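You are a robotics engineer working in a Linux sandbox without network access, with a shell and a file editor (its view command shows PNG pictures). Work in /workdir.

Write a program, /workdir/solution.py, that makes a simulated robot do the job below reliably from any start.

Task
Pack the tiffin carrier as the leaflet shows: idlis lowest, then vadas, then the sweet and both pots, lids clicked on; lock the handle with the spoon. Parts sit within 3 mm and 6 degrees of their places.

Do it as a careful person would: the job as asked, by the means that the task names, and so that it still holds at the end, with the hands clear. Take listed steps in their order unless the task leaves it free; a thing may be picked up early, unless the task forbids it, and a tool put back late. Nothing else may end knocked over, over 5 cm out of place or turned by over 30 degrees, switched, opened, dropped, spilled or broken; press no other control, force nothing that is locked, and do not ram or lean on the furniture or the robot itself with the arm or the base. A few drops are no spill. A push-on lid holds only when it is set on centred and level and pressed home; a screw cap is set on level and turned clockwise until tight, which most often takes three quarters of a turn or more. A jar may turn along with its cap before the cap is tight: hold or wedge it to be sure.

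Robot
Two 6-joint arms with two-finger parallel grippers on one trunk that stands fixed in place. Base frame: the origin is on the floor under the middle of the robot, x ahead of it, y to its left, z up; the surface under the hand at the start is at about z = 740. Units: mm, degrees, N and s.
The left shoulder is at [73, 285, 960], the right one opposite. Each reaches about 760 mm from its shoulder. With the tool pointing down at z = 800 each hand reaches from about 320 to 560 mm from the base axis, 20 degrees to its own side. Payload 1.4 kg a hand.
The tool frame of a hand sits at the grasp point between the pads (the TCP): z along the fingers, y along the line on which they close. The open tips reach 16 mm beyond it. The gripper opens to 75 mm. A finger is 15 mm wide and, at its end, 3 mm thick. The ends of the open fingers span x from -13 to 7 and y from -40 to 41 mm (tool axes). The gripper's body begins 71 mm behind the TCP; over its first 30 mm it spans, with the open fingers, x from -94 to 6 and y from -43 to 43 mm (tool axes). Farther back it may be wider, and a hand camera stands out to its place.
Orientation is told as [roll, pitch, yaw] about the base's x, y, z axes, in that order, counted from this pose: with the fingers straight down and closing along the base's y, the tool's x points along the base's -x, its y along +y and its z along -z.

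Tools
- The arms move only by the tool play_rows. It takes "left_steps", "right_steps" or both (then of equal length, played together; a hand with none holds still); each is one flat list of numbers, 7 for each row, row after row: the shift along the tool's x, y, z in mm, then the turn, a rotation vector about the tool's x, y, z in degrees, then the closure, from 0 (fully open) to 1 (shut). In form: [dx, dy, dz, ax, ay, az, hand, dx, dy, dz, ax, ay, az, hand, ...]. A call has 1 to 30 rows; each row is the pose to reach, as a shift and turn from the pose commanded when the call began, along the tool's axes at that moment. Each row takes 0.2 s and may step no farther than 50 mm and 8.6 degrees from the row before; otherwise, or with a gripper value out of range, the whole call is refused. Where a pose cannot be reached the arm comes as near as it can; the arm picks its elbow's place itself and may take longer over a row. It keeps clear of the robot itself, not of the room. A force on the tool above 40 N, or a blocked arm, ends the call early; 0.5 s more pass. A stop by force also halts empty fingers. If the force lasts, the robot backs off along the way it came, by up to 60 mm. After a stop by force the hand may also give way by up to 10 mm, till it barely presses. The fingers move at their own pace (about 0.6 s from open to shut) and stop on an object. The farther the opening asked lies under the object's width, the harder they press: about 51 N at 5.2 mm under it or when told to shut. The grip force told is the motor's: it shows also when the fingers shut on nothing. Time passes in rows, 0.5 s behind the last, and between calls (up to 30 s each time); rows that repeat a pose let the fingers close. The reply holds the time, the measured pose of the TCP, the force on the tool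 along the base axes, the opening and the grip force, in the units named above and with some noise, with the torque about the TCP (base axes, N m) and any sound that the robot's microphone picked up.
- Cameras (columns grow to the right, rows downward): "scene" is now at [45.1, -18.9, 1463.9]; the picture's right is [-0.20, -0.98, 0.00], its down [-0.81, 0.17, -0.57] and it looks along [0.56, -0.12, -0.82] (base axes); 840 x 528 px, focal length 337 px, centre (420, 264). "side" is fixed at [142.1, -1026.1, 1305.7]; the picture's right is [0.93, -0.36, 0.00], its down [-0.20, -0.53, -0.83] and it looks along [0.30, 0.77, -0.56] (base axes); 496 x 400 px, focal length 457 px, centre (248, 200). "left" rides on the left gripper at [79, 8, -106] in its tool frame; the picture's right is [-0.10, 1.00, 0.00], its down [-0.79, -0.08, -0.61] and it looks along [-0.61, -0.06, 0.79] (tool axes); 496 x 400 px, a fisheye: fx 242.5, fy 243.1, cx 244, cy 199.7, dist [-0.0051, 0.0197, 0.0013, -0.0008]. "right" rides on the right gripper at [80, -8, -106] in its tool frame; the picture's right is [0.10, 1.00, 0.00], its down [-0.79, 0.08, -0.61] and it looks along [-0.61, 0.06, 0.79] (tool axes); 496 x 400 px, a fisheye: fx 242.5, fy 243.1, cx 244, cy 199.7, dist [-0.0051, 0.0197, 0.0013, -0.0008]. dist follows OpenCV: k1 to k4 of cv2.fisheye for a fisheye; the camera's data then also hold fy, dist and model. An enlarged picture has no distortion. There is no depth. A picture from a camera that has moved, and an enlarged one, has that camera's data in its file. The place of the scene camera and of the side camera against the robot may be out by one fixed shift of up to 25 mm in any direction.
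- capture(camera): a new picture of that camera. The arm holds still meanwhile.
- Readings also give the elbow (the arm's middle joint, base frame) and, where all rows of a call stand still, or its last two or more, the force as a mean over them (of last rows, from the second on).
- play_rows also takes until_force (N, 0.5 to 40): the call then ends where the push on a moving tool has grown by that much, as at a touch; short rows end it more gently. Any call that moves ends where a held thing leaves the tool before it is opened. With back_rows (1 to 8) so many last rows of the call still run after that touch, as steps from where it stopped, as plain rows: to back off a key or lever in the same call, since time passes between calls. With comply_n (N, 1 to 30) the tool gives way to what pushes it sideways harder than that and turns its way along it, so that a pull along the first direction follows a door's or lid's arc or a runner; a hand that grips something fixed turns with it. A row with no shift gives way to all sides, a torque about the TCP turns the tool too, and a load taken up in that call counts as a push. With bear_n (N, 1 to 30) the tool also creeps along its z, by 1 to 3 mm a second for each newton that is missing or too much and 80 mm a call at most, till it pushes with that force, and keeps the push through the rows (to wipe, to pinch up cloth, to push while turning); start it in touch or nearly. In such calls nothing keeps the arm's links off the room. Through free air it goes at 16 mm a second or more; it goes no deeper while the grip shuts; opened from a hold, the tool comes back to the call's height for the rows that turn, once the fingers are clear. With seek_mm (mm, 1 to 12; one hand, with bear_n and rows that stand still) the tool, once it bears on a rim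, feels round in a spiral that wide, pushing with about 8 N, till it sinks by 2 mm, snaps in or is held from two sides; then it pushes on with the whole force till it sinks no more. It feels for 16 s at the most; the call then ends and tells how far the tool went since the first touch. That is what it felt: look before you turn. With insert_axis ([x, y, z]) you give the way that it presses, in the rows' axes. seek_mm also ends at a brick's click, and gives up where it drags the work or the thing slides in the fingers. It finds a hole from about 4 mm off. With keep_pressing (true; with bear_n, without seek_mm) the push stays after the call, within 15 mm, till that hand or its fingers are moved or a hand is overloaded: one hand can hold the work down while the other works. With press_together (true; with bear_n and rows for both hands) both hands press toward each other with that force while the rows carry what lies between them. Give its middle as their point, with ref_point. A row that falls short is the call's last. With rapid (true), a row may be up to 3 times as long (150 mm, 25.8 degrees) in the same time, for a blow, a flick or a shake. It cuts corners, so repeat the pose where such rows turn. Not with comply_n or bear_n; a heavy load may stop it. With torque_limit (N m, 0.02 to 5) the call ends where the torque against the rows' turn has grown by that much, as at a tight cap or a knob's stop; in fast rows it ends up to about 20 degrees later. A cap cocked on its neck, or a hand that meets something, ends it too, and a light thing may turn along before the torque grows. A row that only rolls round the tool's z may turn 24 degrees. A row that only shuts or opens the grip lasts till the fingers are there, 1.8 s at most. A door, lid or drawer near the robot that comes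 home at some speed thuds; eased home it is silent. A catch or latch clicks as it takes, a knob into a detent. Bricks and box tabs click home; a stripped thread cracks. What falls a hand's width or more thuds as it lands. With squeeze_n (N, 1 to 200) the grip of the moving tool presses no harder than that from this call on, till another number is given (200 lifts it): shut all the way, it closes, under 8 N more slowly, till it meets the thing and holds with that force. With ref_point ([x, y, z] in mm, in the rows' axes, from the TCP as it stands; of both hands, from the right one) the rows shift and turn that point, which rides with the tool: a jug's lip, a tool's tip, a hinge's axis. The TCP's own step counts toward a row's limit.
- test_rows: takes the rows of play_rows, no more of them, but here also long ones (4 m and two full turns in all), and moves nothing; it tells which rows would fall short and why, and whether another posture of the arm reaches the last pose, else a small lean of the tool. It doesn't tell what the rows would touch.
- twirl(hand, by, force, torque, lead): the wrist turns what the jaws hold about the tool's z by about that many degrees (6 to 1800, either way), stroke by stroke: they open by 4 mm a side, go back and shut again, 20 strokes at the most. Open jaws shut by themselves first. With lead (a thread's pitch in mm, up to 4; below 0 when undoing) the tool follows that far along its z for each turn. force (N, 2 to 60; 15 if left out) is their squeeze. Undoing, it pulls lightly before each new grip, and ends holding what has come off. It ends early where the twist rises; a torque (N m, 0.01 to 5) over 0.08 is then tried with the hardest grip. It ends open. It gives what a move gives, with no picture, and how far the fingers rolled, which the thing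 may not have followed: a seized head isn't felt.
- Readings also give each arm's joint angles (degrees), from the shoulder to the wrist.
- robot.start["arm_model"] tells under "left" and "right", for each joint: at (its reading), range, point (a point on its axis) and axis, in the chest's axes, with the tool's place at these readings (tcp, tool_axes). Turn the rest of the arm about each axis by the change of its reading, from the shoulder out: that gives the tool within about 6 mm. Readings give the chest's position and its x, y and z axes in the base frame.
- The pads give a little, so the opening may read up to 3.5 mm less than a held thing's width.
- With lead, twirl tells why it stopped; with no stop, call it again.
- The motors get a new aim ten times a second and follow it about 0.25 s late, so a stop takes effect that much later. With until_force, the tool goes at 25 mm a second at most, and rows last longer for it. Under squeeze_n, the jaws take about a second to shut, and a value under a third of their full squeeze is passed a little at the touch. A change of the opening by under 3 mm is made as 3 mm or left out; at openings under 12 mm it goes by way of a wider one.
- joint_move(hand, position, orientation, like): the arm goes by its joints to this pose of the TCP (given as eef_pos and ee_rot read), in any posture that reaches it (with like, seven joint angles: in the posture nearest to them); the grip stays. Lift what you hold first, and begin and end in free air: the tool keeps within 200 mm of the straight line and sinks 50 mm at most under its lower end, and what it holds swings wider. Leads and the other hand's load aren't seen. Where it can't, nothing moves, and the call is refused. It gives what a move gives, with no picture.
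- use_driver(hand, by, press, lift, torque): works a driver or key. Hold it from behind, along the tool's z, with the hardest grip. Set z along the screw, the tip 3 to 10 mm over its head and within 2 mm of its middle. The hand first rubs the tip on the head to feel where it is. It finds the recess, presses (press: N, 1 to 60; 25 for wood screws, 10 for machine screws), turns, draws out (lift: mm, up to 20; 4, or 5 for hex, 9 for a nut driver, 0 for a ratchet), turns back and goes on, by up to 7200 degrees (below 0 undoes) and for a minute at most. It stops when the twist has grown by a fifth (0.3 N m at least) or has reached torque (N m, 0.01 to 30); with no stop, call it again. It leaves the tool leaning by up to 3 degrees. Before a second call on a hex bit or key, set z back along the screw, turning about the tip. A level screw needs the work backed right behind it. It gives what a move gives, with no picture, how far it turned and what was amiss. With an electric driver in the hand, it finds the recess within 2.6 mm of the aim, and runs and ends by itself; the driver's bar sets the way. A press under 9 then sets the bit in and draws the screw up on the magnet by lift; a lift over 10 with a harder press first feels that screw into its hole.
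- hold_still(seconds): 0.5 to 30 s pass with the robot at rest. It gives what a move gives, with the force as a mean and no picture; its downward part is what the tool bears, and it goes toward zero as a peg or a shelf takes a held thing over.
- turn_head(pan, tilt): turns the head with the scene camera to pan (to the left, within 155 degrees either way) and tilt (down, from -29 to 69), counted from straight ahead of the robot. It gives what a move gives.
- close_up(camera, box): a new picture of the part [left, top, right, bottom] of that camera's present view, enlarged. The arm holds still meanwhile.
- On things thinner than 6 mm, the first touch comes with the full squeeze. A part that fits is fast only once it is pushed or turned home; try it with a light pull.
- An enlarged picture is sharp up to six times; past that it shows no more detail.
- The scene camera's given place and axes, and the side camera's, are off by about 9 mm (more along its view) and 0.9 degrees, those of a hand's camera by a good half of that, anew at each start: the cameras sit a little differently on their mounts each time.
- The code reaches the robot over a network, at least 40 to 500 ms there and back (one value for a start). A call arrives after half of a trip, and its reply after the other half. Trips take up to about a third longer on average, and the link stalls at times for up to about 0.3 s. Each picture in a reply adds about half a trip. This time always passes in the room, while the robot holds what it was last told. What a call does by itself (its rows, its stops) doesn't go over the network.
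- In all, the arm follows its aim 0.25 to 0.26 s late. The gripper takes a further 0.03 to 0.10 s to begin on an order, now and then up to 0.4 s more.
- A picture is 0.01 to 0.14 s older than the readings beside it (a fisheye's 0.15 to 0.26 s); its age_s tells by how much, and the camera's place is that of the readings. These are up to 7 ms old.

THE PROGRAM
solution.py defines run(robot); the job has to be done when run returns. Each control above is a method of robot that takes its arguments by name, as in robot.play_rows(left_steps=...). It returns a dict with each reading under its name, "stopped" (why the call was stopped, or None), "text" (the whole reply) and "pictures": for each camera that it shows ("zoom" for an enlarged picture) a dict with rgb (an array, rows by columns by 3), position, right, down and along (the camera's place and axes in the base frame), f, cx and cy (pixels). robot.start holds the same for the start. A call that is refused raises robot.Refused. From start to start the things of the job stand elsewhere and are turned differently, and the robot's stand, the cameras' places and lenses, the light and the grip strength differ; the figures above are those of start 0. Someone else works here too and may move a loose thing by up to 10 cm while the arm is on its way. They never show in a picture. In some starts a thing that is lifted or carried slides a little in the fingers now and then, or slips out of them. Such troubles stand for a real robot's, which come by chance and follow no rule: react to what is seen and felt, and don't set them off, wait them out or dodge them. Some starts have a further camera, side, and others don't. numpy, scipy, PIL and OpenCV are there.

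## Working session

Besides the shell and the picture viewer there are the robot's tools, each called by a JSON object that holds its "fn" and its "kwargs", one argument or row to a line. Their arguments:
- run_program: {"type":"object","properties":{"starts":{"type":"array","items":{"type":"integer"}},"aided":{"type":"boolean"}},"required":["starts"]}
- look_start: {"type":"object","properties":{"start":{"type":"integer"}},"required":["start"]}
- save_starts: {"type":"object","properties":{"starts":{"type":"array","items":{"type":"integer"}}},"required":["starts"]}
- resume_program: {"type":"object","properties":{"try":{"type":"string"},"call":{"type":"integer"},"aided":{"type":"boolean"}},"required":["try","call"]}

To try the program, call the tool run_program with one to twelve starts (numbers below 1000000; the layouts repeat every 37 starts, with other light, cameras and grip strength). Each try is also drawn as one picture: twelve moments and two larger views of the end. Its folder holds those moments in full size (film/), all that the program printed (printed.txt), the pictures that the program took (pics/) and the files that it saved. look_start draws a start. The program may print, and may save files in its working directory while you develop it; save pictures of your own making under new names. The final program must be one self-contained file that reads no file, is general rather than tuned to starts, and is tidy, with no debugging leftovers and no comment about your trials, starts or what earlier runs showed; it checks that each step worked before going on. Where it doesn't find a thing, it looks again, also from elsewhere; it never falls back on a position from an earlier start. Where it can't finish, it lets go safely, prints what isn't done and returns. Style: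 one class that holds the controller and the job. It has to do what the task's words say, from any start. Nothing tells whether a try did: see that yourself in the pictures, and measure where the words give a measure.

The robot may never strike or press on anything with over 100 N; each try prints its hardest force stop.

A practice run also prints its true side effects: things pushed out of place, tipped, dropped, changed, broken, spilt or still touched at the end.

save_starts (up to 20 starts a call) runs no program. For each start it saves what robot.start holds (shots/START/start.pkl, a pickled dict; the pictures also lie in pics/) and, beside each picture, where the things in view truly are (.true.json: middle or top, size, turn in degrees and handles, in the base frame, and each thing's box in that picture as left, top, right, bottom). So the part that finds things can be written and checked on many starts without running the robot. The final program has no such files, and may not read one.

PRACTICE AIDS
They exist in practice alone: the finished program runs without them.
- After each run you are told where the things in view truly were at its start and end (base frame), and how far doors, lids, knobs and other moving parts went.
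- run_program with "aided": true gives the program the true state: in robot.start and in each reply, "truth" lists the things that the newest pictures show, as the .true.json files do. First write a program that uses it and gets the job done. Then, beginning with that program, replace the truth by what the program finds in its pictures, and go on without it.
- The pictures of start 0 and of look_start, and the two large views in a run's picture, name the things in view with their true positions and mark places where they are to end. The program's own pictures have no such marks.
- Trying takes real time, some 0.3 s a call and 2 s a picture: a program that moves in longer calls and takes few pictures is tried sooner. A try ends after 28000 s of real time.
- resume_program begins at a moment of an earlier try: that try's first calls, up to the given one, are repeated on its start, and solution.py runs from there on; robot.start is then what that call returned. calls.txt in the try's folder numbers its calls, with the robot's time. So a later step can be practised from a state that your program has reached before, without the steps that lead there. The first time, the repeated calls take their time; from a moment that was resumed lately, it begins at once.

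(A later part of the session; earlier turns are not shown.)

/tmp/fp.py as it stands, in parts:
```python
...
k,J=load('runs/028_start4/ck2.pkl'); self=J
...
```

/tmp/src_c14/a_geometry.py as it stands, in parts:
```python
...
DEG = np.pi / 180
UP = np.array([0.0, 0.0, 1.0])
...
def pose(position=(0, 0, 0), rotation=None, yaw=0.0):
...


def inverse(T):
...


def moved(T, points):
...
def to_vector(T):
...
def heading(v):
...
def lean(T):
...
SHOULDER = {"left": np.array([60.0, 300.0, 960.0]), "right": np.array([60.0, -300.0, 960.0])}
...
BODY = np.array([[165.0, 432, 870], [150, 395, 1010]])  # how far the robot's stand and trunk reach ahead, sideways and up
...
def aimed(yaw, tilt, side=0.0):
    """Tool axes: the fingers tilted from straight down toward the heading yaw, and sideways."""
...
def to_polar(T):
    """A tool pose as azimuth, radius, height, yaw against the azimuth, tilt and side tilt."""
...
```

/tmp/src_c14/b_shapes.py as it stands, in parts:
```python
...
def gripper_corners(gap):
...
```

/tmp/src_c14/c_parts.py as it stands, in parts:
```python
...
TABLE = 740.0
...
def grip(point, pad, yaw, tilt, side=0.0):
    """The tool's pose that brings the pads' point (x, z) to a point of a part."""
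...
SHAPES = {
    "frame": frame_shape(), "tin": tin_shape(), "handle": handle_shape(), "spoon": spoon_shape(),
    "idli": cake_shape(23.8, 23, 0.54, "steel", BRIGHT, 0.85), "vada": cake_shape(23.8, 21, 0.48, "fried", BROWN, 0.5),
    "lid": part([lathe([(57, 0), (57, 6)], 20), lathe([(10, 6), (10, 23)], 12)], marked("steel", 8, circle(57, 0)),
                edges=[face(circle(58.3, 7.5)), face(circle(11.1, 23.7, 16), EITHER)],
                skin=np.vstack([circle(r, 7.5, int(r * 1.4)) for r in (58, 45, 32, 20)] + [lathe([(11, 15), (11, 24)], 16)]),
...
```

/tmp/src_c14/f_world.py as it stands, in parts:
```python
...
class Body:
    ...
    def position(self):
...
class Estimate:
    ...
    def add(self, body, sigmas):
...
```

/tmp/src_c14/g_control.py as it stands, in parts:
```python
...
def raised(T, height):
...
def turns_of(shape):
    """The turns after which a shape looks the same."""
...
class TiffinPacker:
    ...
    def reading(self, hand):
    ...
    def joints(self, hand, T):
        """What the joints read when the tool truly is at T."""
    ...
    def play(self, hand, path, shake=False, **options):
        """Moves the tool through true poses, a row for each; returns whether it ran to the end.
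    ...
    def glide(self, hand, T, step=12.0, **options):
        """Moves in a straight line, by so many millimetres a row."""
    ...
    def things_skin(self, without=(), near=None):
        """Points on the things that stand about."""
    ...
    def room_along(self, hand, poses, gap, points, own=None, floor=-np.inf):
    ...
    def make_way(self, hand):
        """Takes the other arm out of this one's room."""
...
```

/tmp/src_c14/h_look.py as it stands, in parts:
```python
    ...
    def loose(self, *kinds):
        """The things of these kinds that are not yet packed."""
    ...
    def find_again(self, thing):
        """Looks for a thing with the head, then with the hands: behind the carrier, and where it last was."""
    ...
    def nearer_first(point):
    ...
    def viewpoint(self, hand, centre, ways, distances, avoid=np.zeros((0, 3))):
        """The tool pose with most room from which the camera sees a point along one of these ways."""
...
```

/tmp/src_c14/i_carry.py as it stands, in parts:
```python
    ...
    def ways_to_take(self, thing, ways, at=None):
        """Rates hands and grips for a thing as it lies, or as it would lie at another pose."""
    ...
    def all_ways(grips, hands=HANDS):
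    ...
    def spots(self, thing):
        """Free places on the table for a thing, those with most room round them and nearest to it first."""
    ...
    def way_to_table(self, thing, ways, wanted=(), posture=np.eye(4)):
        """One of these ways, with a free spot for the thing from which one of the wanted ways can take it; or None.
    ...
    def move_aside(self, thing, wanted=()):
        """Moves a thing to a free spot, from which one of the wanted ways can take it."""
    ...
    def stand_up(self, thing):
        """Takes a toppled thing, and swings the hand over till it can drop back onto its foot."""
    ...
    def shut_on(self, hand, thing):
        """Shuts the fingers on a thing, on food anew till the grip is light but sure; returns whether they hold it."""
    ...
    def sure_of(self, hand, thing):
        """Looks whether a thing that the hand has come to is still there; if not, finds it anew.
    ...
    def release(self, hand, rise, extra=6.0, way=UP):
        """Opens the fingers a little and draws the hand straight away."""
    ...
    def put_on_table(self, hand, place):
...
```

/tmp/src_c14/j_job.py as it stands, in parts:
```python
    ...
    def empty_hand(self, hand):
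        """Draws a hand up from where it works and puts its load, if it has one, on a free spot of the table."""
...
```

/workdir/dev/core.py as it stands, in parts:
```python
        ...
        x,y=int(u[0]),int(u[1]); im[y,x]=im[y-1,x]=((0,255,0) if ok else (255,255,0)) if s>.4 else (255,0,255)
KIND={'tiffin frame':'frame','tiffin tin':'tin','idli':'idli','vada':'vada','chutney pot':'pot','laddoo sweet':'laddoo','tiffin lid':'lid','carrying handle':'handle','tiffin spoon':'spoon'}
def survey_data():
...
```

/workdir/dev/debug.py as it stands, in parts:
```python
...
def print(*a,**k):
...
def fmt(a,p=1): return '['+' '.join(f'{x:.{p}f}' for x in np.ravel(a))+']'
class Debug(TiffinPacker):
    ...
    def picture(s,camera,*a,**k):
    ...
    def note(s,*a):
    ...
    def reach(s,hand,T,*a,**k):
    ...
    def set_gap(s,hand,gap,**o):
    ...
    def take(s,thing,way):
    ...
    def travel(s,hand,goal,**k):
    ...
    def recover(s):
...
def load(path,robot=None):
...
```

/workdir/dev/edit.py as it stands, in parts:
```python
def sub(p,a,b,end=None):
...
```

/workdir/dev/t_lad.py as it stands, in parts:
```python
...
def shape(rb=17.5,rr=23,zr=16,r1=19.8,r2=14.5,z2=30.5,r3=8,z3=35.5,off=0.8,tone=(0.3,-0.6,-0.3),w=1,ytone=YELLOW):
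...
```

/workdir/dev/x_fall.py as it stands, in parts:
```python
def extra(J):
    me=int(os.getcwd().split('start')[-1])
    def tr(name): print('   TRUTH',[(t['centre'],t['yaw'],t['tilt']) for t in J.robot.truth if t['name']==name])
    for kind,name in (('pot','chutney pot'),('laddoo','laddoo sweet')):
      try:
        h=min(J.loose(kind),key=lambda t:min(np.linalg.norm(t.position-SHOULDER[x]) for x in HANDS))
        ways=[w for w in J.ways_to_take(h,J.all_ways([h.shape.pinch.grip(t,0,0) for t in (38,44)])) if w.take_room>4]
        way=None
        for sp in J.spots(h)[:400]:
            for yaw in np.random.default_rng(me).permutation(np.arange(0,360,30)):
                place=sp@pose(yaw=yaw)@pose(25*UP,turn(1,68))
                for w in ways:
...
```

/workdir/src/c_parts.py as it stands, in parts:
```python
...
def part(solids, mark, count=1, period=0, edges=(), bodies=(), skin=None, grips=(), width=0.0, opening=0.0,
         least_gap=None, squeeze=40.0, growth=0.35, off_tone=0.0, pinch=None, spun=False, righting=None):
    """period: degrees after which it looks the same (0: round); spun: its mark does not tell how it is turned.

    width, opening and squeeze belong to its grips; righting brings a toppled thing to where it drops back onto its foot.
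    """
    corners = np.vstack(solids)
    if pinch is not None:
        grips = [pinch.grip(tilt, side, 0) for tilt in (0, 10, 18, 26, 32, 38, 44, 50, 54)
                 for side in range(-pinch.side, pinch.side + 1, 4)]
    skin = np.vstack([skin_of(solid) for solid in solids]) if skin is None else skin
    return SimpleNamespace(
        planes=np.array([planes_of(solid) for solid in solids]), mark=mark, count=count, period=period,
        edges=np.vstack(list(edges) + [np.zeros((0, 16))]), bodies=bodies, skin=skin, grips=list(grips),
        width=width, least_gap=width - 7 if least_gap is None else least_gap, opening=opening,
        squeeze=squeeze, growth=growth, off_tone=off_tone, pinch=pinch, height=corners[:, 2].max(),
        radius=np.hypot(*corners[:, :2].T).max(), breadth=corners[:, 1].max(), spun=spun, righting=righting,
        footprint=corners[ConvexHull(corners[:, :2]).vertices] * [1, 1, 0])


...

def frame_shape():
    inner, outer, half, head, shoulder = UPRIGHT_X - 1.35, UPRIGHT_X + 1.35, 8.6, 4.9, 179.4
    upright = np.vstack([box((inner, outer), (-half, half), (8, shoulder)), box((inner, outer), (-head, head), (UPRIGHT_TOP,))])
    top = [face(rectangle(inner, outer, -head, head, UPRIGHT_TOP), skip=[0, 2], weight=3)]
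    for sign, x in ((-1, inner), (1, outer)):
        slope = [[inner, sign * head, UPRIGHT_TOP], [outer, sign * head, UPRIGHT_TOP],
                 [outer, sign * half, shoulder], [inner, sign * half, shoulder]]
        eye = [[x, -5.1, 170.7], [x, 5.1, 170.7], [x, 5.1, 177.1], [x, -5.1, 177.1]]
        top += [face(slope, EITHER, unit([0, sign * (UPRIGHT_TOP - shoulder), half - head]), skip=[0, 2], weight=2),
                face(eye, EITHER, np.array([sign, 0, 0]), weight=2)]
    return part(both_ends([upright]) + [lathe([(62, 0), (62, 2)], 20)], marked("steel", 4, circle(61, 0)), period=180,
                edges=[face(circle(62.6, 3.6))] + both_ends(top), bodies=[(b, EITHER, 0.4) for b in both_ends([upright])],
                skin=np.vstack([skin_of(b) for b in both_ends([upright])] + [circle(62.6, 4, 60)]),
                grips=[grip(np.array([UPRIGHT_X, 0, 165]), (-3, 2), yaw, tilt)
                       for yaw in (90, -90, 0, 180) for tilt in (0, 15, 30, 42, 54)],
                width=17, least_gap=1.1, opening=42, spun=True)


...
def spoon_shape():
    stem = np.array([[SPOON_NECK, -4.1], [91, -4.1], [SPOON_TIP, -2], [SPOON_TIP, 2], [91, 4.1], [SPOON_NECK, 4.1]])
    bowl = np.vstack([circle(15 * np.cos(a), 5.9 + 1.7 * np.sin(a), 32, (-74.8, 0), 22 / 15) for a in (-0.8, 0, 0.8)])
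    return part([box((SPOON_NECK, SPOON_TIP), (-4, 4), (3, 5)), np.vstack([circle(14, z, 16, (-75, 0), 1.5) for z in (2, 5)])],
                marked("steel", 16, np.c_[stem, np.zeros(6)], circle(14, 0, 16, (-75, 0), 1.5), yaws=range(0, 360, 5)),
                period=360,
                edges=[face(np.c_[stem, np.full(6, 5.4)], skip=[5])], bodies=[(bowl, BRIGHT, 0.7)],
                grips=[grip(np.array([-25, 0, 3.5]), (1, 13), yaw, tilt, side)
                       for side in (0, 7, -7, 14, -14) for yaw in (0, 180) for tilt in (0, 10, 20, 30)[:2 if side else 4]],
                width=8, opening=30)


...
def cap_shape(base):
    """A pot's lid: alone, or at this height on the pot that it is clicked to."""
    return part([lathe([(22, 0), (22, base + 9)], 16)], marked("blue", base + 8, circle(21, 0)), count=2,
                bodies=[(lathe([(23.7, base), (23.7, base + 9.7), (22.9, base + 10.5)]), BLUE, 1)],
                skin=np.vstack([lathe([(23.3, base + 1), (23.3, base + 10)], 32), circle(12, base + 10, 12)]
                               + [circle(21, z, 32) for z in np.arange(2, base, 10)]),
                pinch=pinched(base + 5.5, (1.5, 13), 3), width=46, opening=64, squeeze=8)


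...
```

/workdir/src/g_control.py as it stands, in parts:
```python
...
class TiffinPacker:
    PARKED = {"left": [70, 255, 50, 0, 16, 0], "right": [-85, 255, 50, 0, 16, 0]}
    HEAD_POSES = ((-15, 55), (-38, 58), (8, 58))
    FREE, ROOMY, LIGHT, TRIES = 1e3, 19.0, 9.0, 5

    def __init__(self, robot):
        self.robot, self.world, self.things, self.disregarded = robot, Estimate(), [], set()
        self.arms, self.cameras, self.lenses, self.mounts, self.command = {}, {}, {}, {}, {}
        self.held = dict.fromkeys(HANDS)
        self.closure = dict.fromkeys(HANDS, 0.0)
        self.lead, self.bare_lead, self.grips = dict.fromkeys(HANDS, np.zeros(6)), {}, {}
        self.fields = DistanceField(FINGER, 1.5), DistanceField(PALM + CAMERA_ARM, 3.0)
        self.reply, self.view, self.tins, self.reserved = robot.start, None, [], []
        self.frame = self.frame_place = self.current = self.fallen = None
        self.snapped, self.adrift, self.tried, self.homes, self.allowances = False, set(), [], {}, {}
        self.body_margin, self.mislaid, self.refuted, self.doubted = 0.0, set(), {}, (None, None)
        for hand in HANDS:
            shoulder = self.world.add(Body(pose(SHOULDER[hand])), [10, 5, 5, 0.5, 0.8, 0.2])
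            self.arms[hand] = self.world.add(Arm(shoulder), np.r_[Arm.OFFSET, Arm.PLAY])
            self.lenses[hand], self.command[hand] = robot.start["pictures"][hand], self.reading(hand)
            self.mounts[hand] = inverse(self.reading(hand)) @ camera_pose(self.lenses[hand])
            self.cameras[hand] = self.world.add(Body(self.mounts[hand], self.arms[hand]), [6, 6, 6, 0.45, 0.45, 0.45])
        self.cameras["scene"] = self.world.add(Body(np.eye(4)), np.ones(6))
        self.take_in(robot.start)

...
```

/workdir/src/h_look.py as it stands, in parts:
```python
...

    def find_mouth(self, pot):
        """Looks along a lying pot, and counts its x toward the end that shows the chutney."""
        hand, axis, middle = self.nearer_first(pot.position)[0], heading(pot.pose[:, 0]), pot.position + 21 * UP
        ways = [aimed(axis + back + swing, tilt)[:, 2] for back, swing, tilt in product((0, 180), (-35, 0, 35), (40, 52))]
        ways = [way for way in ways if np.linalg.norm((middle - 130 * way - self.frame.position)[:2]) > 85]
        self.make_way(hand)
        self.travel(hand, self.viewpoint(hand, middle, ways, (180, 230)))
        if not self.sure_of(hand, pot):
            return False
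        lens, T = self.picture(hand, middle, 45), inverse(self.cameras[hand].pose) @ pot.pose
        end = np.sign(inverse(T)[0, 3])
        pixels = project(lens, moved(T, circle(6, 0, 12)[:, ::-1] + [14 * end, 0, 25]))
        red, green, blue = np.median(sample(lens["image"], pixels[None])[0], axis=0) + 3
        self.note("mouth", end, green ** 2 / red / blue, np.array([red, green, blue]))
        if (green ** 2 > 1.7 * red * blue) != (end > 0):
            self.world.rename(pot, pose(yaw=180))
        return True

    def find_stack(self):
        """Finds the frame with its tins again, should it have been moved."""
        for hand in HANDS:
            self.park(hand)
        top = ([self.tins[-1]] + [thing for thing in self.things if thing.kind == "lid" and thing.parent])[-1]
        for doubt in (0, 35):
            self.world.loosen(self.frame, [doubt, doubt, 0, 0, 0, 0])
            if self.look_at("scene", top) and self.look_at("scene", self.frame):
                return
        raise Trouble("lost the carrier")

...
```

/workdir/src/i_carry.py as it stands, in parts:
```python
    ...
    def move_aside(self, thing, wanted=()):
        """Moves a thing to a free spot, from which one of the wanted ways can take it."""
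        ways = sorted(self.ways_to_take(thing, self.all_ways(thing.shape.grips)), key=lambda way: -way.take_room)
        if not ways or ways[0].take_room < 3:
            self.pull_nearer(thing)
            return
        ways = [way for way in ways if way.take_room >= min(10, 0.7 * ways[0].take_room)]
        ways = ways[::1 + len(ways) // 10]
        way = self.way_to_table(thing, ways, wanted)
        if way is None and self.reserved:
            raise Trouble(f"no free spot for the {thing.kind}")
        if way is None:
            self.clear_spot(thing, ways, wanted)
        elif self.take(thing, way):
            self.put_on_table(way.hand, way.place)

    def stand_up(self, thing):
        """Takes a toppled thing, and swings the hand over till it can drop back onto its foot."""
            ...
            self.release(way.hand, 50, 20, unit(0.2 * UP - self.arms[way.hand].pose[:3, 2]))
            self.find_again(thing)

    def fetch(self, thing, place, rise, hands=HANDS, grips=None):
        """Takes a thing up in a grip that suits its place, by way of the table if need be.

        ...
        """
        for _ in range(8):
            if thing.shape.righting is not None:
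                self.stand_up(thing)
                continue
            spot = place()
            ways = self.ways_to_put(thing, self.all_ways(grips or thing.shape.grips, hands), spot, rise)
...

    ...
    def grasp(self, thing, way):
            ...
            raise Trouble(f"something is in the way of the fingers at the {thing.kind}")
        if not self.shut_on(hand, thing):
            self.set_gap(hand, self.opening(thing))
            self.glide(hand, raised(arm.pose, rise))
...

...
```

```bash
cd /workdir && cat > /tmp/e1.py <<'E'
exec(open('/workdir/dev/edit.py').read())
# shapes
sub('c','''pinch=None, spun=False, righting=None):''','''pinch=None, spun=False, righting=None, lever=None):''')
sub('c','''    corners = np.vstack(solids)
    if pinch is not None:
        grips = [pinch.grip(tilt, side, 0) for tilt in (0, 10, 18, 26, 32, 38, 44, 50, 54)
                 for side in range(-pinch.side, pinch.side + 1, 4)]
''','''    corners, backhand_grips = np.vstack(solids), []
    if pinch is not None:
        grips = [pinch.grip(tilt, side, 0) for tilt in (0, 10, 18, 26, 32, 38, 44, 50, 54)
                 for side in range(-pinch.side, pinch.side + 1, 4)]
        backhand_grips = [pinch.grip(tilt, 0, -2) for tilt in (-14, -24, -34)]
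''')
sub('c','''spun=spun, righting=righting,
''','''spun=spun, righting=righting,
        lever=lever, backhand_grips=backhand_grips,
''')
sub('c','''def frame_shape():''','''def levered(point, length, tilts):
    """How a flat thing is held to be turned over: at a point so far from its end, which lies toward -x."""
    pads = [(4 * np.sin(2 * tilt * DEG), 15 - (point[2] - 0.4 - (6.5 - 4 * np.sin(2 * tilt * DEG)) * np.sin(tilt * DEG))
             / np.cos(tilt * DEG)) for tilt in tilts]
    return SimpleNamespace(end=np.array([point[0] - length, 0, 0]), length=length,
                           grips=[grip(np.array(point), pad, 180, tilt) for pad, tilt in zip(pads, tilts)])


def frame_shape():''')
sub('c','''                width=8, opening=30)''','''                width=8, opening=30, lever=levered((30, 0, 2.5), 127, (18, 10)))''')
sub('c','''width=46, opening=64, squeeze=8)''','''width=46, opening=64, squeeze=8,
                lever=levered((0, 0, 5.5), 24, (36, 30)))''')
sub('g','''        self.body_margin, self.mislaid, self.refuted, self.doubted = 0.0, set(), {}, (None, None)
''','''        self.body_margin, self.mislaid, self.tumbled, self.refuted, self.doubted = 0.0, set(), set(), {}, (None, None)
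''')
sub('g','''1e3, 19.0, 9.0, 5''','''1e3, 19.0, 9.0, 7''')
# side views
sub('h','''    def find_mouth(self, pot):''','''    def side_view(self, thing, bearings, height, half):
        """A slanting picture of a thing along one of these bearings from its x, and its pose in the camera's axes.

        None if the thing is not where it was.
        """
        middle, axis = thing.position + height * UP, heading(thing.pose[:, 0])
        ways = [aimed(axis + bearing, tilt)[:, 2] for bearing, tilt in product(bearings, (42, 52))]
        ways = [way for way in ways if np.linalg.norm((middle - 130 * way - self.frame.position)[:2]) > 85]
        hand = self.nearer_first(middle)[0]
        self.make_way(hand)
        self.travel(hand, self.viewpoint(hand, middle, ways, (180, 230)))
        if not self.sure_of(hand, thing):
            return None
        return self.picture(hand, thing.position + height * UP, half), inverse(self.cameras[hand].pose) @ thing.pose

    def find_mouth(self, pot):
        """Looks along a lying pot, and counts its x toward the end that shows the chutney."""
        view = self.side_view(pot, (-35, 0, 35, 145, 180, 215), 21, 45)
        if view is None:
            return False
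        lens, T = view
''',end='''        end = np.sign(inverse(T)[0, 3])''')
sub('h','''    def find_stack(self):''','''    def lies_face_down(self, thing):
        """Whether a spoon or a pot's lid lies on its face; None if it is not where it was."""
        bearings = (-110, -90, -70, 70, 90, 110) if thing.kind == "spoon" else range(0, 360, 45)
        view = self.side_view(thing, bearings, 5, thing.shape.radius + 20)
        return view and FACE_DOWN[thing.kind](*view)

    def find_stack(self):''')
sub('i','''        ways = sorted(self.ways_to_take(thing, self.all_ways(thing.shape.grips)), key=lambda way: -way.take_room)
        if not ways''','''        grips = thing.shape.grips + thing.shape.backhand_grips
        ways = sorted(self.ways_to_take(thing, self.all_ways(grips)), key=lambda way: -way.take_room)
        if not ways''')
sub('i','''    def fetch(self, thing, place''','''    def path_over(self, thing, way):
        """The tool's path that stands a flat thing on its end and, letting it pivot in the fingers, lays it over; or None."""
        lever, points = thing.shape.lever, self.things_skin([thing])
        places = [spot @ S for spot in self.spots(thing)[:300] for S in turns_of(thing.shape)[::3]]
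        for swing in (-78, -68, -58, -50, -42):
            rises = np.linspace(lean(way.grip) + swing, np.arcsin(13 / lever.length) / DEG, 24)
            arc = lever.end + (lever.length - 5) * np.c_[np.cos(rises * DEG), np.zeros(24), np.sin(rises * DEG)]
            arc[:, 0] += np.interp(np.arange(24), [0, 10], [-16, 0])
            path = [grip(point, (0, 12), 0, tilt) for point, tilt in zip(arc, np.interp(np.arange(24), [10, 23], [swing, -25]))]
            for place in places[:900]:
                poses = [place @ T for T in path]
                if self.room_along(way.hand, poses[::4] + [raised(poses[0], 25), poses[-1]], thing.shape.width + 14, points,
                                   floor=6) > 6:
                    self.note("over", swing, rises[0], place[:3, 3], heading(place[:, 0]))
                    return poses
        return None

    def turn_up(self, thing):
        """Sees to it that a flat thing that has fallen lies face up."""
        if thing.parent is not None:
            self.move_aside(thing)
            return
        face_down = self.lies_face_down(thing)
        if face_down is False:
            self.tumbled.remove(thing)
        if not face_down:
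            return
        for way in self.ways_to_take(thing, self.all_ways(thing.shape.lever.grips, self.nearer_first(thing.position))):
            path = way.take_room > 3 and self.path_over(thing, way)
            if path:
                break
        else:
            self.move_aside(thing, self.all_ways(thing.shape.lever.grips))
            return
        if self.take(thing, way):
            self.travel(way.hand, raised(path[0], 25))
            self.set_gap(way.hand, 0, squeeze_n=4)
            self.reach(way.hand, raised(path[0], 12), 2)
            self.play(way.hand, path[:1] * 2 + path)
            self.release(way.hand, 40, 14)
            self.find_again(thing)

    def fetch(self, thing, place''')
sub('i','''        for _ in range(8):
            if thing.shape.righting is not None:
                self.stand_up(thing)
                continue
''','''        for _ in range(12):
            if thing.shape.righting is not None:
                self.stand_up(thing)
                continue
            if thing in self.tumbled and thing.shape.lever:
                self.turn_up(thing)
                continue
''')
sub('i','''        if not self.shut_on(hand, thing):
''','''        if thing.kind == "spoon" and thing.position[2] < TABLE + 2:
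            self.glide(hand, goal(-2), step=1)
        if not self.shut_on(hand, thing):
''')
sub('j','''            self.find_again(thing)
        self.fallen = None
''','''            self.find_again(thing)
        self.tumbled.add(thing)
        self.fallen = None
''')
E
python /tmp/e1.py; cat >> src/d_match.py <<'E'


FACE_DOWN = {}
E
cat > dev/x_flip.py <<'E'
def extra(J):
    me=int(os.getcwd().split('start')[-1])
    def tr(name): print('   TRUTH',[(t['centre'],t['yaw'],t['tilt']) for t in J.robot.truth if t['name']==name])
    n=[0]
    def dump(kind,ans):
        def f(lens,T):
            n[0]+=1; pickle.dump((kind,{k:v for k,v in lens.items() if k!='image'},T),open(f'face{n[0]}_{kind}.pkl','wb')); print('   VIEW',n[0],kind); tr('tiffin spoon'); return ans
        return f
    if me==22:
        hand='right'; pot=min(J.loose('pot'),key=lambda t:t.position[0]); J.make_way(hand)
        J.set_gap(hand,60); J.travel(hand,pose((330,-260,860),aimed(0,0)))
        for yaw,tilt,side in ((90,0,0),(99,0,0),(-90,0,0),(0,0,0),(0,-25,0),(0,20,0),(90,30,0),(-90,30,0)):
            for z in (763,800):
                R=aimed(yaw,tilt,side); goals=[pose((x,-247,z),R) for x in np.r_[330,300:150:-6]]
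                rows=[np.r_[to_vector(inverse(J.command[hand])@G),J.closure[hand]] for G in goals]
                try:
                    r=J.robot.test_rows(right_steps=np.ravel(rows).tolist()); txt=r['text']
                except Exception as e: txt=str(e)
                lee=[]
                for G in goals:
                    c=moved(G,gripper_corners(60)); lee.append((np.c_[c[:,0],np.abs(c[:,1]),c[:,2]][:,None]-BODY).max(2).min())
                print('   SCAN',yaw,tilt,z,'model row',int(np.argmax(np.array(lee)<0))+1,txt[:330].replace('\n',' '))
        for k in range(4):
            try:
                ways=J.ways_to_take(pot,J.all_ways(pot.shape.grips+pot.shape.backhand_grips)); print('   WAYS',[(w.hand,round(to_polar(w.grip)[4]),round(w.take_room,1)) for w in ways])
                if k==0:
                    w=max(J.ways_to_take(pot,J.all_ways(pot.shape.grips)),key=lambda w:w.take_room); w.put_room=0
                    print('   READ',fmt(to_vector(inverse(J.reading(hand))@J.arms[hand].pose)))
                    if J.take(pot,w): J.put_on_table(w.hand,J.way_to_table(pot,[w]).place); break
                else: J.move_aside(pot); break
            except Trouble as e: print('   TROUBLE',e); J.empty_hand(hand)
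        tr('chutney pot')
    for kind in ('spoon','cap')[me==22:]:
        h=min(J.loose(kind),key=lambda t:np.linalg.norm(t.position-SHOULDER['right']))
        try:
            if kind=='spoon': J.move_aside(h,J.all_ways(h.shape.lever.grips)); tr('tiffin spoon')
            for k in range(3):
                FACE_DOWN[kind]=dump(kind,k<2); J.tumbled.add(h); t0=time.time()
                try: J.turn_up(h)
                except Trouble as e: print('   TROUBLE',e); J.recover()
                print('   TURNED',kind,k,fmt(h.position),time.time()-t0)
        except Exception: print(traceback.format_exc())
E
cat dev/debug.py | head -120; python dev/go.py until=2 extra=x_flip.py
```

```text
exec(open('/workdir/dev/core.py').read())
import traceback, builtins
_log=[None]
def print(*a,**k):
    if _log[0] is None: builtins.print(*a,**k)
    else:
        k.pop('file',None); k['flush']=True; builtins.print(*a,file=_log[0],**k)
        if sys.exc_info()[0] not in (None,Trouble,RuntimeError): builtins.print('UNEXPECTED',traceback.format_exc(),file=_log[0],flush=True)
_TI=Trouble.__init__
def _ti(s,*a):
    _TI(s,*a)
    if _log[0] is not None: print('   TROUBLE',a[0],'@','/'.join(f.name for f in traceback.extract_stack()[-7:-1]))
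Trouble.__init__=_ti
_match=match; LAST=[None,0]
def match(*a,**k):
    LAST[0]=_match(*a,**k); LAST[1]+=1; return LAST[0]
class Counter:
    """counts calls, keeps the newest truth"""
    def __init__(s,robot,n=0): s.r=robot; s.n=n; s.start=robot.start; s.Refused=robot.Refused; s.truth=robot.start.get('truth'); s.t=0; s.pics=0
    def __getattr__(s,name):
        f=getattr(s.r,name)
        def g(**k):
            s.n+=1
            r=f(**k)
            if r.get('truth'): s.truth=r['truth']
            s.t=r.get('time',s.t)
            if r.get('stopped'): print(f'   #{s.n} STOPPED {name}:',r['stopped'])
            for line in r.get('text','').split('\n'):
                if any(w in line.lower() for w in ('sound','click','snap','thud','heard','left the','slip','slid')): print(f'   #{s.n} TEXT',line[:300])
            return r
        return g
def fmt(a,p=1): return '['+' '.join(f'{x:.{p}f}' for x in np.ravel(a))+']'
class Debug(TiffinPacker):
    def name(s,b):
        if b.kind is None: return 'fingers'
        return b.kind+str([t for t in s.things if t.kind==b.kind].index(b))
    def picture(s,camera,*a,**k):
        lens=super().picture(camera,*a,**k); lens['n']=s.robot.n; lens['over']=np.clip(lens['rgb'].astype(float),0,255).astype(np.uint8).copy(); return lens
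    def measure(s,camera,lens,body,shape,screens,*a,**k):
        LAST[0]=None; sp=np.sqrt(np.diag(s.world.spread(body,s.cameras[camera])))
        Tc=inverse(s.cameras[camera].pose)@body.pose; pr=s.world.spread(body,s.cameras[camera]); LAST[1]=0
        r=super().measure(camera,lens,body,shape,screens,*a,**k); f=r or LAST[0]
        if f is not None and body.kind:
            os.makedirs('dbg',exist_ok=True); fn=f"dbg/{lens['n']}.pkl"
            with open(fn,'ab') as fh:
                if fh.tell()==0: pickle.dump({**{k:v for k,v in lens.items() if k not in('rgb','image','over')},'png':cv2.imencode('.png',lens['rgb'])[1]},fh)
                pickle.dump(dict(kind=body.kind,closed=body.shape is CLOSED_POT,T=Tc,prior=pr,screens=np.float32(screens),after=inverse(s.cameras[camera].pose)@body.pose,ok=r is not None,camera=camera),fh)
        if f is not None:
            print(f"      ~{lens['n']} {camera[0]} {s.name(body)} {'ok' if r else 'REJ'}{LAST[1]} sc {f.score:.2f} sh {f.line.share:.2f} su {f.surprise:.0f} ch {fmt(f.change)} pr {fmt(sp[:3])}")
            if 'over' in lens:
                draw(lens['over'],f,r is not None); os.makedirs('dbg',exist_ok=True)
                Image.fromarray(lens['over']).save(f"dbg/{lens['n']}.jpg",quality=90)
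        return r
    def note(s,*a):
        print(f'   #{s.robot.n} NOTE',*[fmt(x,2) if isinstance(x,np.ndarray) else (f'{x:.2f}' if isinstance(x,float) else x) for x in a],flush=True)
    def send(s,hand,aims,options,alarms=0):
        n=s.robot.n; r=super().send(hand,aims,options,alarms)
        with open('moves.pkl','ab') as f: pickle.dump(dict(n=s.robot.n,calls=s.robot.n-n,hand=hand,aims=np.array([joints_for(shifted(a,-SHOULDER[hand])) for a in aims]),read=s.arms[hand].read.copy(),cmd=joints_for(shifted(s.command[hand],-SHOULDER[hand])),ok=r and not alarms,options=options,load=s.held[hand] and s.held[hand].kind,F=s.reply[hand+'_wrist_force'],joints=s.reply.get(hand+'_joint angles'),t=s.robot.t),f)
        return r
    def reach(s,hand,T,*a,**k):
        n=s.robot.n; m0=s.miss(hand,T); r=super().reach(hand,T,*a,**k)
        if s.robot.n>n: print(f'      #{s.robot.n} reach {hand} {m0:.1f}>{r:.1f} in {s.robot.n-n} off {fmt((T-s.arms[hand].pose)[:3,3])} lead {fmt(s.lead[hand])} F {fmt(s.reply[hand+"_wrist_force"])}')
        return r
    def set_gap(s,hand,gap,**o):
        super().set_gap(hand,gap,**o); print(f"      #{s.robot.n} gap {hand} {gap:.0f} {o} -> {s.arms[hand].gap} F {s.reply[hand+'_finger_force']}")
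    def take(s,thing,way):
        P=to_polar(way.grip); print(f"  #{s.robot.n} TAKE {s.name(thing)} {way.hand} tilt {P[4]:.0f} side {P[5]:.0f} room {way.take_room:.0f}/{way.put_room:.0f} at {fmt(thing.position,0)}",flush=True)
        r=super().take(thing,way); print(f"  #{s.robot.n} taken {r}"+(f" in hand off {fmt(to_vector(inverse(inverse(way.grip))@thing.local))}" if r else ''),flush=True); return r
    def travel(s,hand,goal,**k):
        n=s.robot.n; super().travel(hand,goal,**k); print(f"      #{s.robot.n} travel {hand} to {fmt(to_polar(shifted(goal,-SHOULDER[hand])),0)} miss {s.miss(hand,goal):.1f}")
    def report(s,rel=True):
        T=s.robot.truth or []
        f=[t for t in T if t['name']=='tiffin frame']
        for t in s.things:
            c=[x for x in T if KIND.get(x['name'])==t.kind]
            mid=moved(t.pose,[0,0,t.shape.height/2]); d=''
            if c:
                x=min(c,key=lambda x:np.linalg.norm(np.array(x['centre'])-mid)); e=mid-np.array(x['centre'])
                if np.linalg.norm(e)<60: d=fmt(e)+(f" yaw {wrap(heading(t.pose[:,0])-x['yaw'],min(t.shape.period,180)):.1f}" if t.shape.period else '')
            print('     ',s.name(t),fmt(t.position),f'{heading(t.pose[:,0]):.0f}',d)
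        for h in HANDS: print('     ',h,'offsets',fmt(s.arms[h].errors[:6]),'shoulder',fmt(to_vector(s.arms[h].parent.local)-np.r_[SHOULDER[h],0,0,0]),'cam',fmt(to_vector(inverse(s.mounts[h])@s.cameras[h].local)))
    def in_frame(s):
        T=s.robot.truth or []; f=[t for t in T if t['name']=='tiffin frame']
        if not f: return
        yaw=heading(s.frame.pose[:,0]); yaw+=wrap(f[0]['yaw']-yaw,180)
        F=inverse(pose(np.r_[f[0]['centre'][:2],TABLE],yaw=yaw))
        print('   TRUE in frame:',' '.join(f"{KIND.get(t['name'],t['name'])}{fmt(moved(F,t['centre']))}y{wrap(t['yaw']-yaw,180):.0f}t{t['tilt']:.0f}" for t in T if np.linalg.norm(moved(F,t['centre'])[:2])<70))
    def recover(s):
        s.nrec=getattr(s,'nrec',0)+1; print(f'  #{s.robot.n} RECOVER {s.nrec}'); pickle.dump((s.robot.n,-1,s),open(f'ckrec{s.nrec}.pkl','wb')); s.in_frame(); super().recover()
    def __getstate__(s):
        return {k:v for k,v in s.__dict__.items() if k not in ('robot','fields')}
def _body_state(s): return {**{k:v for k,v in s.__dict__.items() if k!='shape'},'closed':s.shape is CLOSED_POT,'toppled':s.shape is not None and s.shape.righting is not None}
def _body_set(s,d): s.__dict__.update(d); s.shape=CLOSED_POT if d.get('closed') else TOPPLED[s.kind] if d.get('toppled') else SHAPES.get(s.kind)
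Body.__getstate__=_body_state; Body.__setstate__=_body_set
import types
_mod=types.ModuleType('tiffin_dev'); sys.modules['tiffin_dev']=_mod
for _c in (Body,Arm,Estimate,PlanView,Debug): _c.__module__='tiffin_dev'; setattr(_mod,_c.__name__,_c)
def load(path,robot=None):
    n,k,J=pickle.load(open(path,'rb')); J.fields=DistanceField(FINGER,1.5),DistanceField(PALM+CAMERA_ARM,3.0)
    for a in ('frame_place','current','fallen','confirmed'): J.__dict__.setdefault(a,None)
    J.__dict__.setdefault('tried',[]); J.__dict__.setdefault('mislaid',set()); J.__dict__.setdefault('refuted',{}); J.__dict__.setdefault('doubted',(None,None)); J.__dict__.setdefault('body_margin',0.)
    for a in ('bare_lead','grips','homes','allowances'): J.__dict__.setdefault(a,{})
    J.__dict__.setdefault('snapped',False); J.__dict__.setdefault('adrift',set()); J.__dict__.setdefault('reserved',[]); J.__dict__.setdefault('disregarded',J.__dict__.get('buried'))
    if robot is not None: J.robot=Counter(robot,n)
    return k,J
def debug_run(robot,resume=None,until=99,extra=None,tries=5,nofood=(),foodonly=(),nopots=()):
    Debug.TRIES=tries; me=int(os.getcwd().split('start')[-1].split('_')[0])
    if me in foodonly: until=11
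    _log[0]=open('log.txt','w')
    first,J=(0,Debug(Counter(robot))) if resume is None else load('/workdir/runs/'+resume,robot)
    t0=time.time()
    try:
        for k,(name,step) in enumerate(J.steps()):
            if k<first or (me in nofood and k in (4,5,6,8,9,10)) or (me in nopots and k in (4,5,6,8,9,10,12,13,14,15,16)): continue
            pickle.dump((J.robot.n,k,J),open(f'ck{k}.pkl','wb'))
            if k>=until: break
            print(f'STEP {k} {name} call {J.robot.n} t {J.robot.t:.0f} real {time.time()-t0:.0f} cpu {time.process_time():.0f}',flush=True)
            if not J.attempt(name,step): raise RuntimeError('gave up at '+name)
            if k<2: J.report()
            else: J.in_frame()
```

```bash
cd /workdir && sed -i "s/J.__dict__.setdefault('tried',\[\]);/J.__dict__.setdefault('tried',[]); J.__dict__.setdefault('tumbled',set());/" dev/debug.py && cat > /tmp/t1.py <<'E'
exec(open('/workdir/dev/debug.py').read())
import glob
for f in sorted(glob.glob('/workdir/runs/040*/ck2.pkl'))[:2]:
    k,J=load(f); J.robot=SimpleNamespace(n=0)
    for kind in ('spoon','cap'):
        h=min(J.loose(kind),key=lambda t:np.linalg.norm(t.position-SHOULDER['right']))
        t0=time.time()
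        print(kind,[round(moved(g,gripper_corners(30))[:48,2].min(),2) for g in h.shape.lever.grips],[round(moved(g,gripper_corners(30))[48:,2].min(),2) for g in h.shape.lever.grips])
        ways=J.ways_to_take(h,J.all_ways(h.shape.lever.grips,J.nearer_first(h.position)))
        print([(w.hand,round(w.take_room,1)) for w in ways])
        for w in ways[:1] or J.all_ways(h.shape.lever.grips,['right'])[:1]:
            p=J.path_over(h,w); print(p is not None,time.time()-t0)
            if p: print([fmt(J.joints(w.hand,T),0) for T in p[::8]+p[-1:]])
    print('backhand',[round(moved(g,gripper_corners(60))[:,2].min(),2) for k in ('pot','cap','idli','vada','laddoo','lid') for g in SHAPES[k].backhand_grips])
E
python /tmp/t1.py
```

```text
spoon [np.float64(0.4), np.float64(0.4)] [np.float64(77.12), np.float64(82.23)]
[('right', np.float64(6.3)), ('right', np.float64(6.2))]
   #0 NOTE over -78 84.00 [480.00 -400.00 740.00] 90.00
True 0.6717853546142578
['[-2 56 93 27 -80 -103]', '[7 69 71 73 -78 -65]', '[11 60 79 59 -54 -77]', '[6 53 87 47 -27 -89]']
cap [np.float64(0.4), np.float64(0.4)] [np.float64(33.33), np.float64(48.51)]
[('right', np.float64(11.9)), ('right', np.float64(11.9))]
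   #0 NOTE over -42 102.00 [360.00 -420.00 740.00] 90.00
True 2.598792552947998
['[-1 40 126 16 -44 -97]', '[2 41 125 20 -44 -92]', '[1 37 126 22 -36 -94]', '[-2 34 126 23 -27 -97]']
backhand [np.float64(17.33), np.float64(17.05), np.float64(16.95), np.float64(2.37), np.float64(1.68), np.float64(1.1), np.float64(7.39), np.float64(6.72), np.float64(6.19), np.float64(7.39), np.float64(6.72), np.float64(6.19), np.float64(10.57), np.float64(10.1), np.float64(9.81), np.float64(11.55), np.float64(11.06), np.float64(10.72)]
spoon [np.float64(0.4), np.float64(0.4)] [np.float64(77.12), np.float64(82.23)]
[('right', np.float64(5.6)), ('right', np.float64(6.1))]
   #0 NOTE over -78 84.00 [340.00 -600.00 740.00] 60.00
True 0.78680419921875
['[-36 50 108 2 -76 -114]', '[-27 61 90 52 -76 -70]', '[-23 54 94 47 -51 -76]', '[-28 47 99 38 -24 -87]']
cap [np.float64(0.4), np.float64(0.4)] [np.float64(33.33), np.float64(48.51)]
[('right', np.float64(8.7)), ('right', np.float64(8.7))]
   #0 NOTE over -42 102.00 [360.00 -280.00 740.00] -120.00
True 2.3929388523101807
['[-18 35 142 -5 42 107]', '[-22 35 141 -1 43 102]', '[-21 31 141 4 35 102]', '[-18 28 140 9 26 105]']
backhand [np.float64(17.33), np.float64(17.05), np.float64(16.95), np.float64(2.37), np.float64(1.68), np.float64(1.1), np.float64(7.39), np.float64(6.72), np.float64(6.19), np.float64(7.39), np.float64(6.72), np.float64(6.19), np.float64(10.57), np.float64(10.1), np.float64(9.81), np.float64(11.55), np.float64(11.06), np.float64(10.72)]
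```

```bash
cd /workdir && sed -i 's/levered((0, 0, 5.5), 24, (36, 30))/levered((0, 0, 5.5), 24, (47, 42, 34))/' src/c_parts.py && sed -i 's/for swing in (-78, -68, -58, -50, -42):/for swing in (-78, -66, -54, -46, -42):/' src/i_carry.py && python /tmp/t1.py | grep -v backhand | cut -c1-200 && python dev/go.py until=2 extra=x_flip.py
```

```text
spoon [np.float64(0.4), np.float64(0.4)] [np.float64(77.12), np.float64(82.23)]
[('right', np.float64(6.3)), ('right', np.float64(6.2))]
   #0 NOTE over -78 84.00 [480.00 -400.00 740.00] 90.00
True 0.8205265998840332
['[-2 56 93 27 -80 -103]', '[7 69 71 73 -78 -65]', '[11 60 79 59 -54 -77]', '[6 53 87 47 -27 -89]']
cap [np.float64(0.4), np.float64(0.4), np.float64(0.4)] [np.float64(4.7), np.float64(17.8), np.float64(38.44)]
[('right', np.float64(2.7)), ('right', np.float64(11.9)), ('right', np.float64(11.9))]
   #0 NOTE over -42 91.00 [360.00 -420.00 740.00] 90.00
True 2.6098997592926025
['[-1 40 126 17 -44 -96]', '[3 41 125 20 -44 -92]', '[2 37 126 22 -36 -93]', '[-2 34 126 23 -27 -97]']
spoon [np.float64(0.4), np.float64(0.4)] [np.float64(77.12), np.float64(82.23)]
[('right', np.float64(5.6)), ('right', np.float64(6.1))]
   #0 NOTE over -78 84.00 [340.00 -600.00 740.00] 60.00
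True 0.8280518054962158
['[-36 50 108 2 -76 -114]', '[-27 61 90 52 -76 -70]', '[-23 54 94 47 -51 -76]', '[-28 47 99 38 -24 -87]']
cap [np.float64(0.4), np.float64(0.4), np.float64(0.4)] [np.float64(4.7), np.float64(17.8), np.float64(38.44)]
[('right', np.float64(2.6)), ('right', np.float64(8.7)), ('right', np.float64(8.7)), ('left', np.float64(2.6)), ('left', np.float64(8.7))]
   #0 NOTE over -42 91.00 [360.00 -280.00 740.00] -120.00
True 2.575134038925171
['[-19 35 142 -5 42 106]', '[-23 35 141 -1 43 101]', '[-22 31 141 4 35 101]', '[-18 28 140 9 26 105]']
```

{"fn": "run_program", "kwargs": {
  "starts": [22,20,21,23],
  "aided": true
}}

```text
start 22: the program ran to its end; ended at 236 s after 151 calls; force stops 0; side effects: none; picture: runs/042_start22/film.png
truly, at the start (base frame, mm): tiffin frame middle [445.0, -203.0, 833.0], turned -174.0 degrees; tiffin tin middle [555.0, -60.0, 766.0], turned 0.0 degrees; tiffin tin middle [491.0, -450.0, 766.0], turned -28.0 degrees; tiffin tin middle [505.0, 175.0, 766.0], turned -166.0 degrees; idli middle [336.0, 230.0, 755.0], turned -93.0 degrees; vada middle [258.0, 234.0, 754.0], turned -93.0 degrees; idli middle [332.0, 152.0, 755.0], turned -93.0 degrees; vada middle [254.0, 156.0, 754.0], turned -93.0 degrees; idli middle [328.0, 74.0, 755.0], turned -93.0 degrees; vada middle [250.0, 78.0, 754.0], turned -93.0 degrees; chutney pot middle [218.0, -247.0, 755.0], turned 14.0 degrees; chutney pot middle [571.0, -208.0, 755.0], turned -84.0 degrees; laddoo sweet middle [432.0, -83.0, 758.0], turned 163.0 degrees; tiffin lid middle [481.0, -675.0, 752.0], turned 34.0 degrees; carrying handle middle [332.0, -596.0, 765.0], turned 63.0 degrees; tiffin spoon middle [230.0, -561.0, 754.0],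 turned -83.0 degrees
truly, at the end (base frame, mm): tiffin frame middle [448.0, -202.0, 833.0], turned -174.0 degrees; tiffin tin middle [555.0, -60.0, 766.0], turned 0.0 degrees; tiffin tin middle [491.0, -450.0, 766.0], turned -28.0 degrees; tiffin tin middle [505.0, 175.0, 766.0], turned -166.0 degrees; idli middle [336.0, 230.0, 755.0], turned -93.0 degrees; vada middle [258.0, 234.0, 754.0], turned -93.0 degrees; idli middle [332.0, 152.0, 755.0], turned -93.0 degrees; vada middle [254.0, 156.0, 754.0], turned -93.0 degrees; idli middle [328.0, 74.0, 755.0], turned -93.0 degrees; vada middle [250.0, 78.0, 754.0], turned -93.0 degrees; chutney pot middle [232.0, -257.0, 755.0], turned 75.0 degrees; chutney pot middle [571.0, -208.0, 755.0], turned -84.0 degrees; laddoo sweet middle [432.0, -83.0, 758.0], turned 163.0 degrees; tiffin lid middle [481.0, -675.0, 752.0], turned 34.0 degrees; carrying handle middle [332.0, -596.0, 765.0], turned 63.0 degrees; tiffin spoon middle [230.0, -561.0, 754.0], turned -83.0 degrees

start 20: the program ran to its end; ended at 149 s after 86 calls; force stops 0; side effects: none; picture: runs/042_start20/film.png
truly, at the start (base frame, mm): tiffin frame middle [661.0, -105.0, 833.0], turned -83.0 degrees; tiffin tin middle [660.0, 94.0, 766.0], turned 94.0 degrees; tiffin tin middle [665.0, -290.0, 766.0], turned -157.0 degrees; tiffin tin middle [741.0, 329.0, 766.0], turned -85.0 degrees; idli middle [469.0, 314.0, 755.0], turned -82.0 degrees; vada middle [392.0, 303.0, 754.0], turned -82.0 degrees; idli middle [480.0, 237.0, 755.0], turned -82.0 degrees; vada middle [403.0, 226.0, 754.0], turned -82.0 degrees; idli middle [491.0, 160.0, 755.0], turned -82.0 degrees; vada middle [414.0, 149.0, 754.0], turned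 -82.0 degrees; chutney pot middle [540.0, -148.0, 755.0], turned -29.0 degrees; chutney pot middle [385.0, -560.0, 755.0], turned 38.0 degrees; laddoo sweet middle [497.0, -34.0, 758.0], turned 98.0 degrees; tiffin lid middle [666.0, -523.0, 752.0], turned 26.0 degrees; carrying handle middle [514.0, -424.0, 765.0], turned -125.0 degrees; tiffin spoon middle [405.0, -373.0, 754.0], turned -90.0 degrees
truly, at the end (base frame, mm): tiffin frame middle [661.0, -105.0, 833.0], turned -83.0 degrees; tiffin tin middle [660.0, 94.0, 766.0], turned 94.0 degrees; tiffin tin middle [665.0, -290.0, 766.0], turned -157.0 degrees; tiffin tin middle [741.0, 329.0, 766.0], turned -85.0 degrees; idli middle [469.0, 314.0, 755.0], turned -82.0 degrees; vada middle [392.0, 303.0, 754.0], turned -82.0 degrees; idli middle [480.0, 237.0, 755.0], turned -82.0 degrees; vada middle [403.0, 226.0, 754.0], turned -82.0 degrees; idli middle [491.0, 160.0, 755.0], turned -82.0 degrees; vada middle [414.0, 149.0, 754.0], turned -82.0 degrees; chutney pot middle [540.0, -148.0, 755.0], turned -29.0 degrees; chutney pot middle [385.0, -560.0, 755.0], turned 38.0 degrees; laddoo sweet middle [497.0, -34.0, 758.0], turned 98.0 degrees; tiffin lid middle [666.0, -523.0, 752.0], turned 26.0 degrees; carrying handle middle [514.0, -424.0, 765.0], turned -125.0 degrees; tiffin spoon middle [504.0, -319.0, 742.0], turned 60.0 degrees

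start 21: the program ran to its end; ended at 133 s after 84 calls; force stops 0; side effects: none; picture: runs/042_start21/film.png
truly, at the start (base frame, mm): tiffin frame middle [549.0, -268.0, 833.0], turned -158.0 degrees; tiffin tin middle [555.0, -21.0, 766.0], turned 143.0 degrees; tiffin tin middle [368.0, -196.0, 766.0], turned -20.0 degrees; tiffin tin middle [628.0, 203.0, 766.0], turned -8.0 degrees; idli middle [355.0, 190.0, 755.0], turned -100.0 degrees; vada middle [278.0, 204.0, 754.0], turned -100.0 degrees; idli middle [341.0, 113.0, 755.0], turned -100.0 degrees; vada middle [265.0, 127.0, 754.0], turned -100.0 degrees; idli middle [327.0, 36.0, 755.0], turned -100.0 degrees; vada middle [251.0, 50.0, 754.0], turned -100.0 degrees; chutney pot middle [239.0, -232.0, 755.0], turned 113.0 degrees; chutney pot middle [567.0, -446.0, 755.0], turned -135.0 degrees; laddoo sweet middle [225.0, -119.0, 758.0], turned -20.0 degrees; tiffin lid middle [582.0, -574.0, 752.0], turned 106.0 degrees; carrying handle middle [339.0, -405.0, 765.0], turned 97.0 degrees; tiffin spoon middle [297.0, -592.0, 754.0], turned -94.0 degrees
truly, at the end (base frame, mm): tiffin frame middle [549.0, -268.0, 833.0], turned -158.0 degrees; tiffin tin middle [555.0, -21.0, 766.0], turned 143.0 degrees; tiffin tin middle [368.0, -196.0, 766.0], turned -20.0 degrees; tiffin tin middle [628.0, 203.0, 766.0], turned -8.0 degrees; idli middle [355.0, 190.0, 755.0], turned -100.0 degrees; vada middle [278.0, 204.0, 754.0], turned -100.0 degrees; idli middle [341.0, 113.0, 755.0], turned -100.0 degrees; vada middle [265.0, 127.0, 754.0], turned -100.0 degrees; idli middle [327.0, 36.0, 755.0], turned -100.0 degrees; vada middle [251.0, 50.0, 754.0], turned -100.0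 degrees; chutney pot middle [239.0, -232.0, 755.0], turned 113.0 degrees; chutney pot middle [567.0, -446.0, 755.0], turned -135.0 degrees; laddoo sweet middle [225.0, -119.0, 758.0], turned -20.0 degrees; tiffin lid middle [582.0, -574.0, 752.0], turned 106.0 degrees; carrying handle middle [339.0, -405.0, 765.0], turned 97.0 degrees; tiffin spoon middle [399.0, -603.0, 742.0], turned -120.0 degrees

start 23: the program ran to its end; ended at 138 s after 82 calls; force stops 0; side effects: none; picture: runs/042_start23/film.png
truly, at the start (base frame, mm): tiffin frame middle [658.0, -101.0, 833.0], turned -124.0 degrees; tiffin tin middle [629.0, 74.0, 766.0], turned -10.0 degrees; tiffin tin middle [631.0, -268.0, 766.0], turned 0.0 degrees; tiffin tin middle [743.0, 280.0, 766.0], turned 82.0 degrees; idli middle [475.0, 276.0, 755.0], turned -93.0 degrees; vada middle [397.0, 280.0, 754.0], turned -93.0 degrees; idli middle [471.0, 198.0, 755.0], turned -93.0 degrees; vada middle [393.0, 203.0, 754.0], turned -93.0 degrees; idli middle [467.0, 121.0, 755.0], turned -93.0 degrees; vada middle [389.0, 125.0, 754.0], turned -93.0 degrees; chutney pot middle [363.0, -259.0, 755.0], turned 2.0 degrees; chutney pot middle [544.0, -558.0, 755.0], turned 34.0 degrees; laddoo sweet middle [420.0, -181.0, 758.0], turned 161.0 degrees; tiffin lid middle [761.0, -511.0, 752.0], turned -179.0 degrees; carrying handle middle [499.0, -416.0, 765.0], turned 120.0 degrees; tiffin spoon middle [357.0, -460.0, 754.0], turned -88.0 degrees
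truly, at the end (base frame, mm): tiffin frame middle [658.0, -101.0, 833.0], turned -124.0 degrees; tiffin tin middle [629.0, 74.0, 766.0], turned -10.0 degrees; tiffin tin middle [631.0, -268.0, 766.0], turned 0.0 degrees; tiffin tin middle [743.0, 280.0, 766.0], turned 82.0 degrees; idli middle [475.0, 276.0, 755.0], turned -93.0 degrees; vada middle [397.0, 280.0, 754.0], turned -93.0 degrees; idli middle [471.0, 198.0, 755.0], turned -93.0 degrees; vada middle [393.0, 203.0, 754.0], turned -93.0 degrees; idli middle [467.0, 121.0, 755.0], turned -93.0 degrees; vada middle [389.0, 125.0, 754.0], turned -93.0 degrees; chutney pot middle [363.0, -259.0, 755.0], turned 2.0 degrees; chutney pot middle [544.0, -558.0, 755.0], turned 34.0 degrees; laddoo sweet middle [420.0, -181.0, 758.0], turned 161.0 degrees; tiffin lid middle [761.0, -511.0, 752.0], turned -179.0 degrees; carrying handle middle [499.0, -416.0, 765.0], turned 120.0 degrees; tiffin spoon middle [405.0, -581.0, 742.0], turned -120.0 degrees
```

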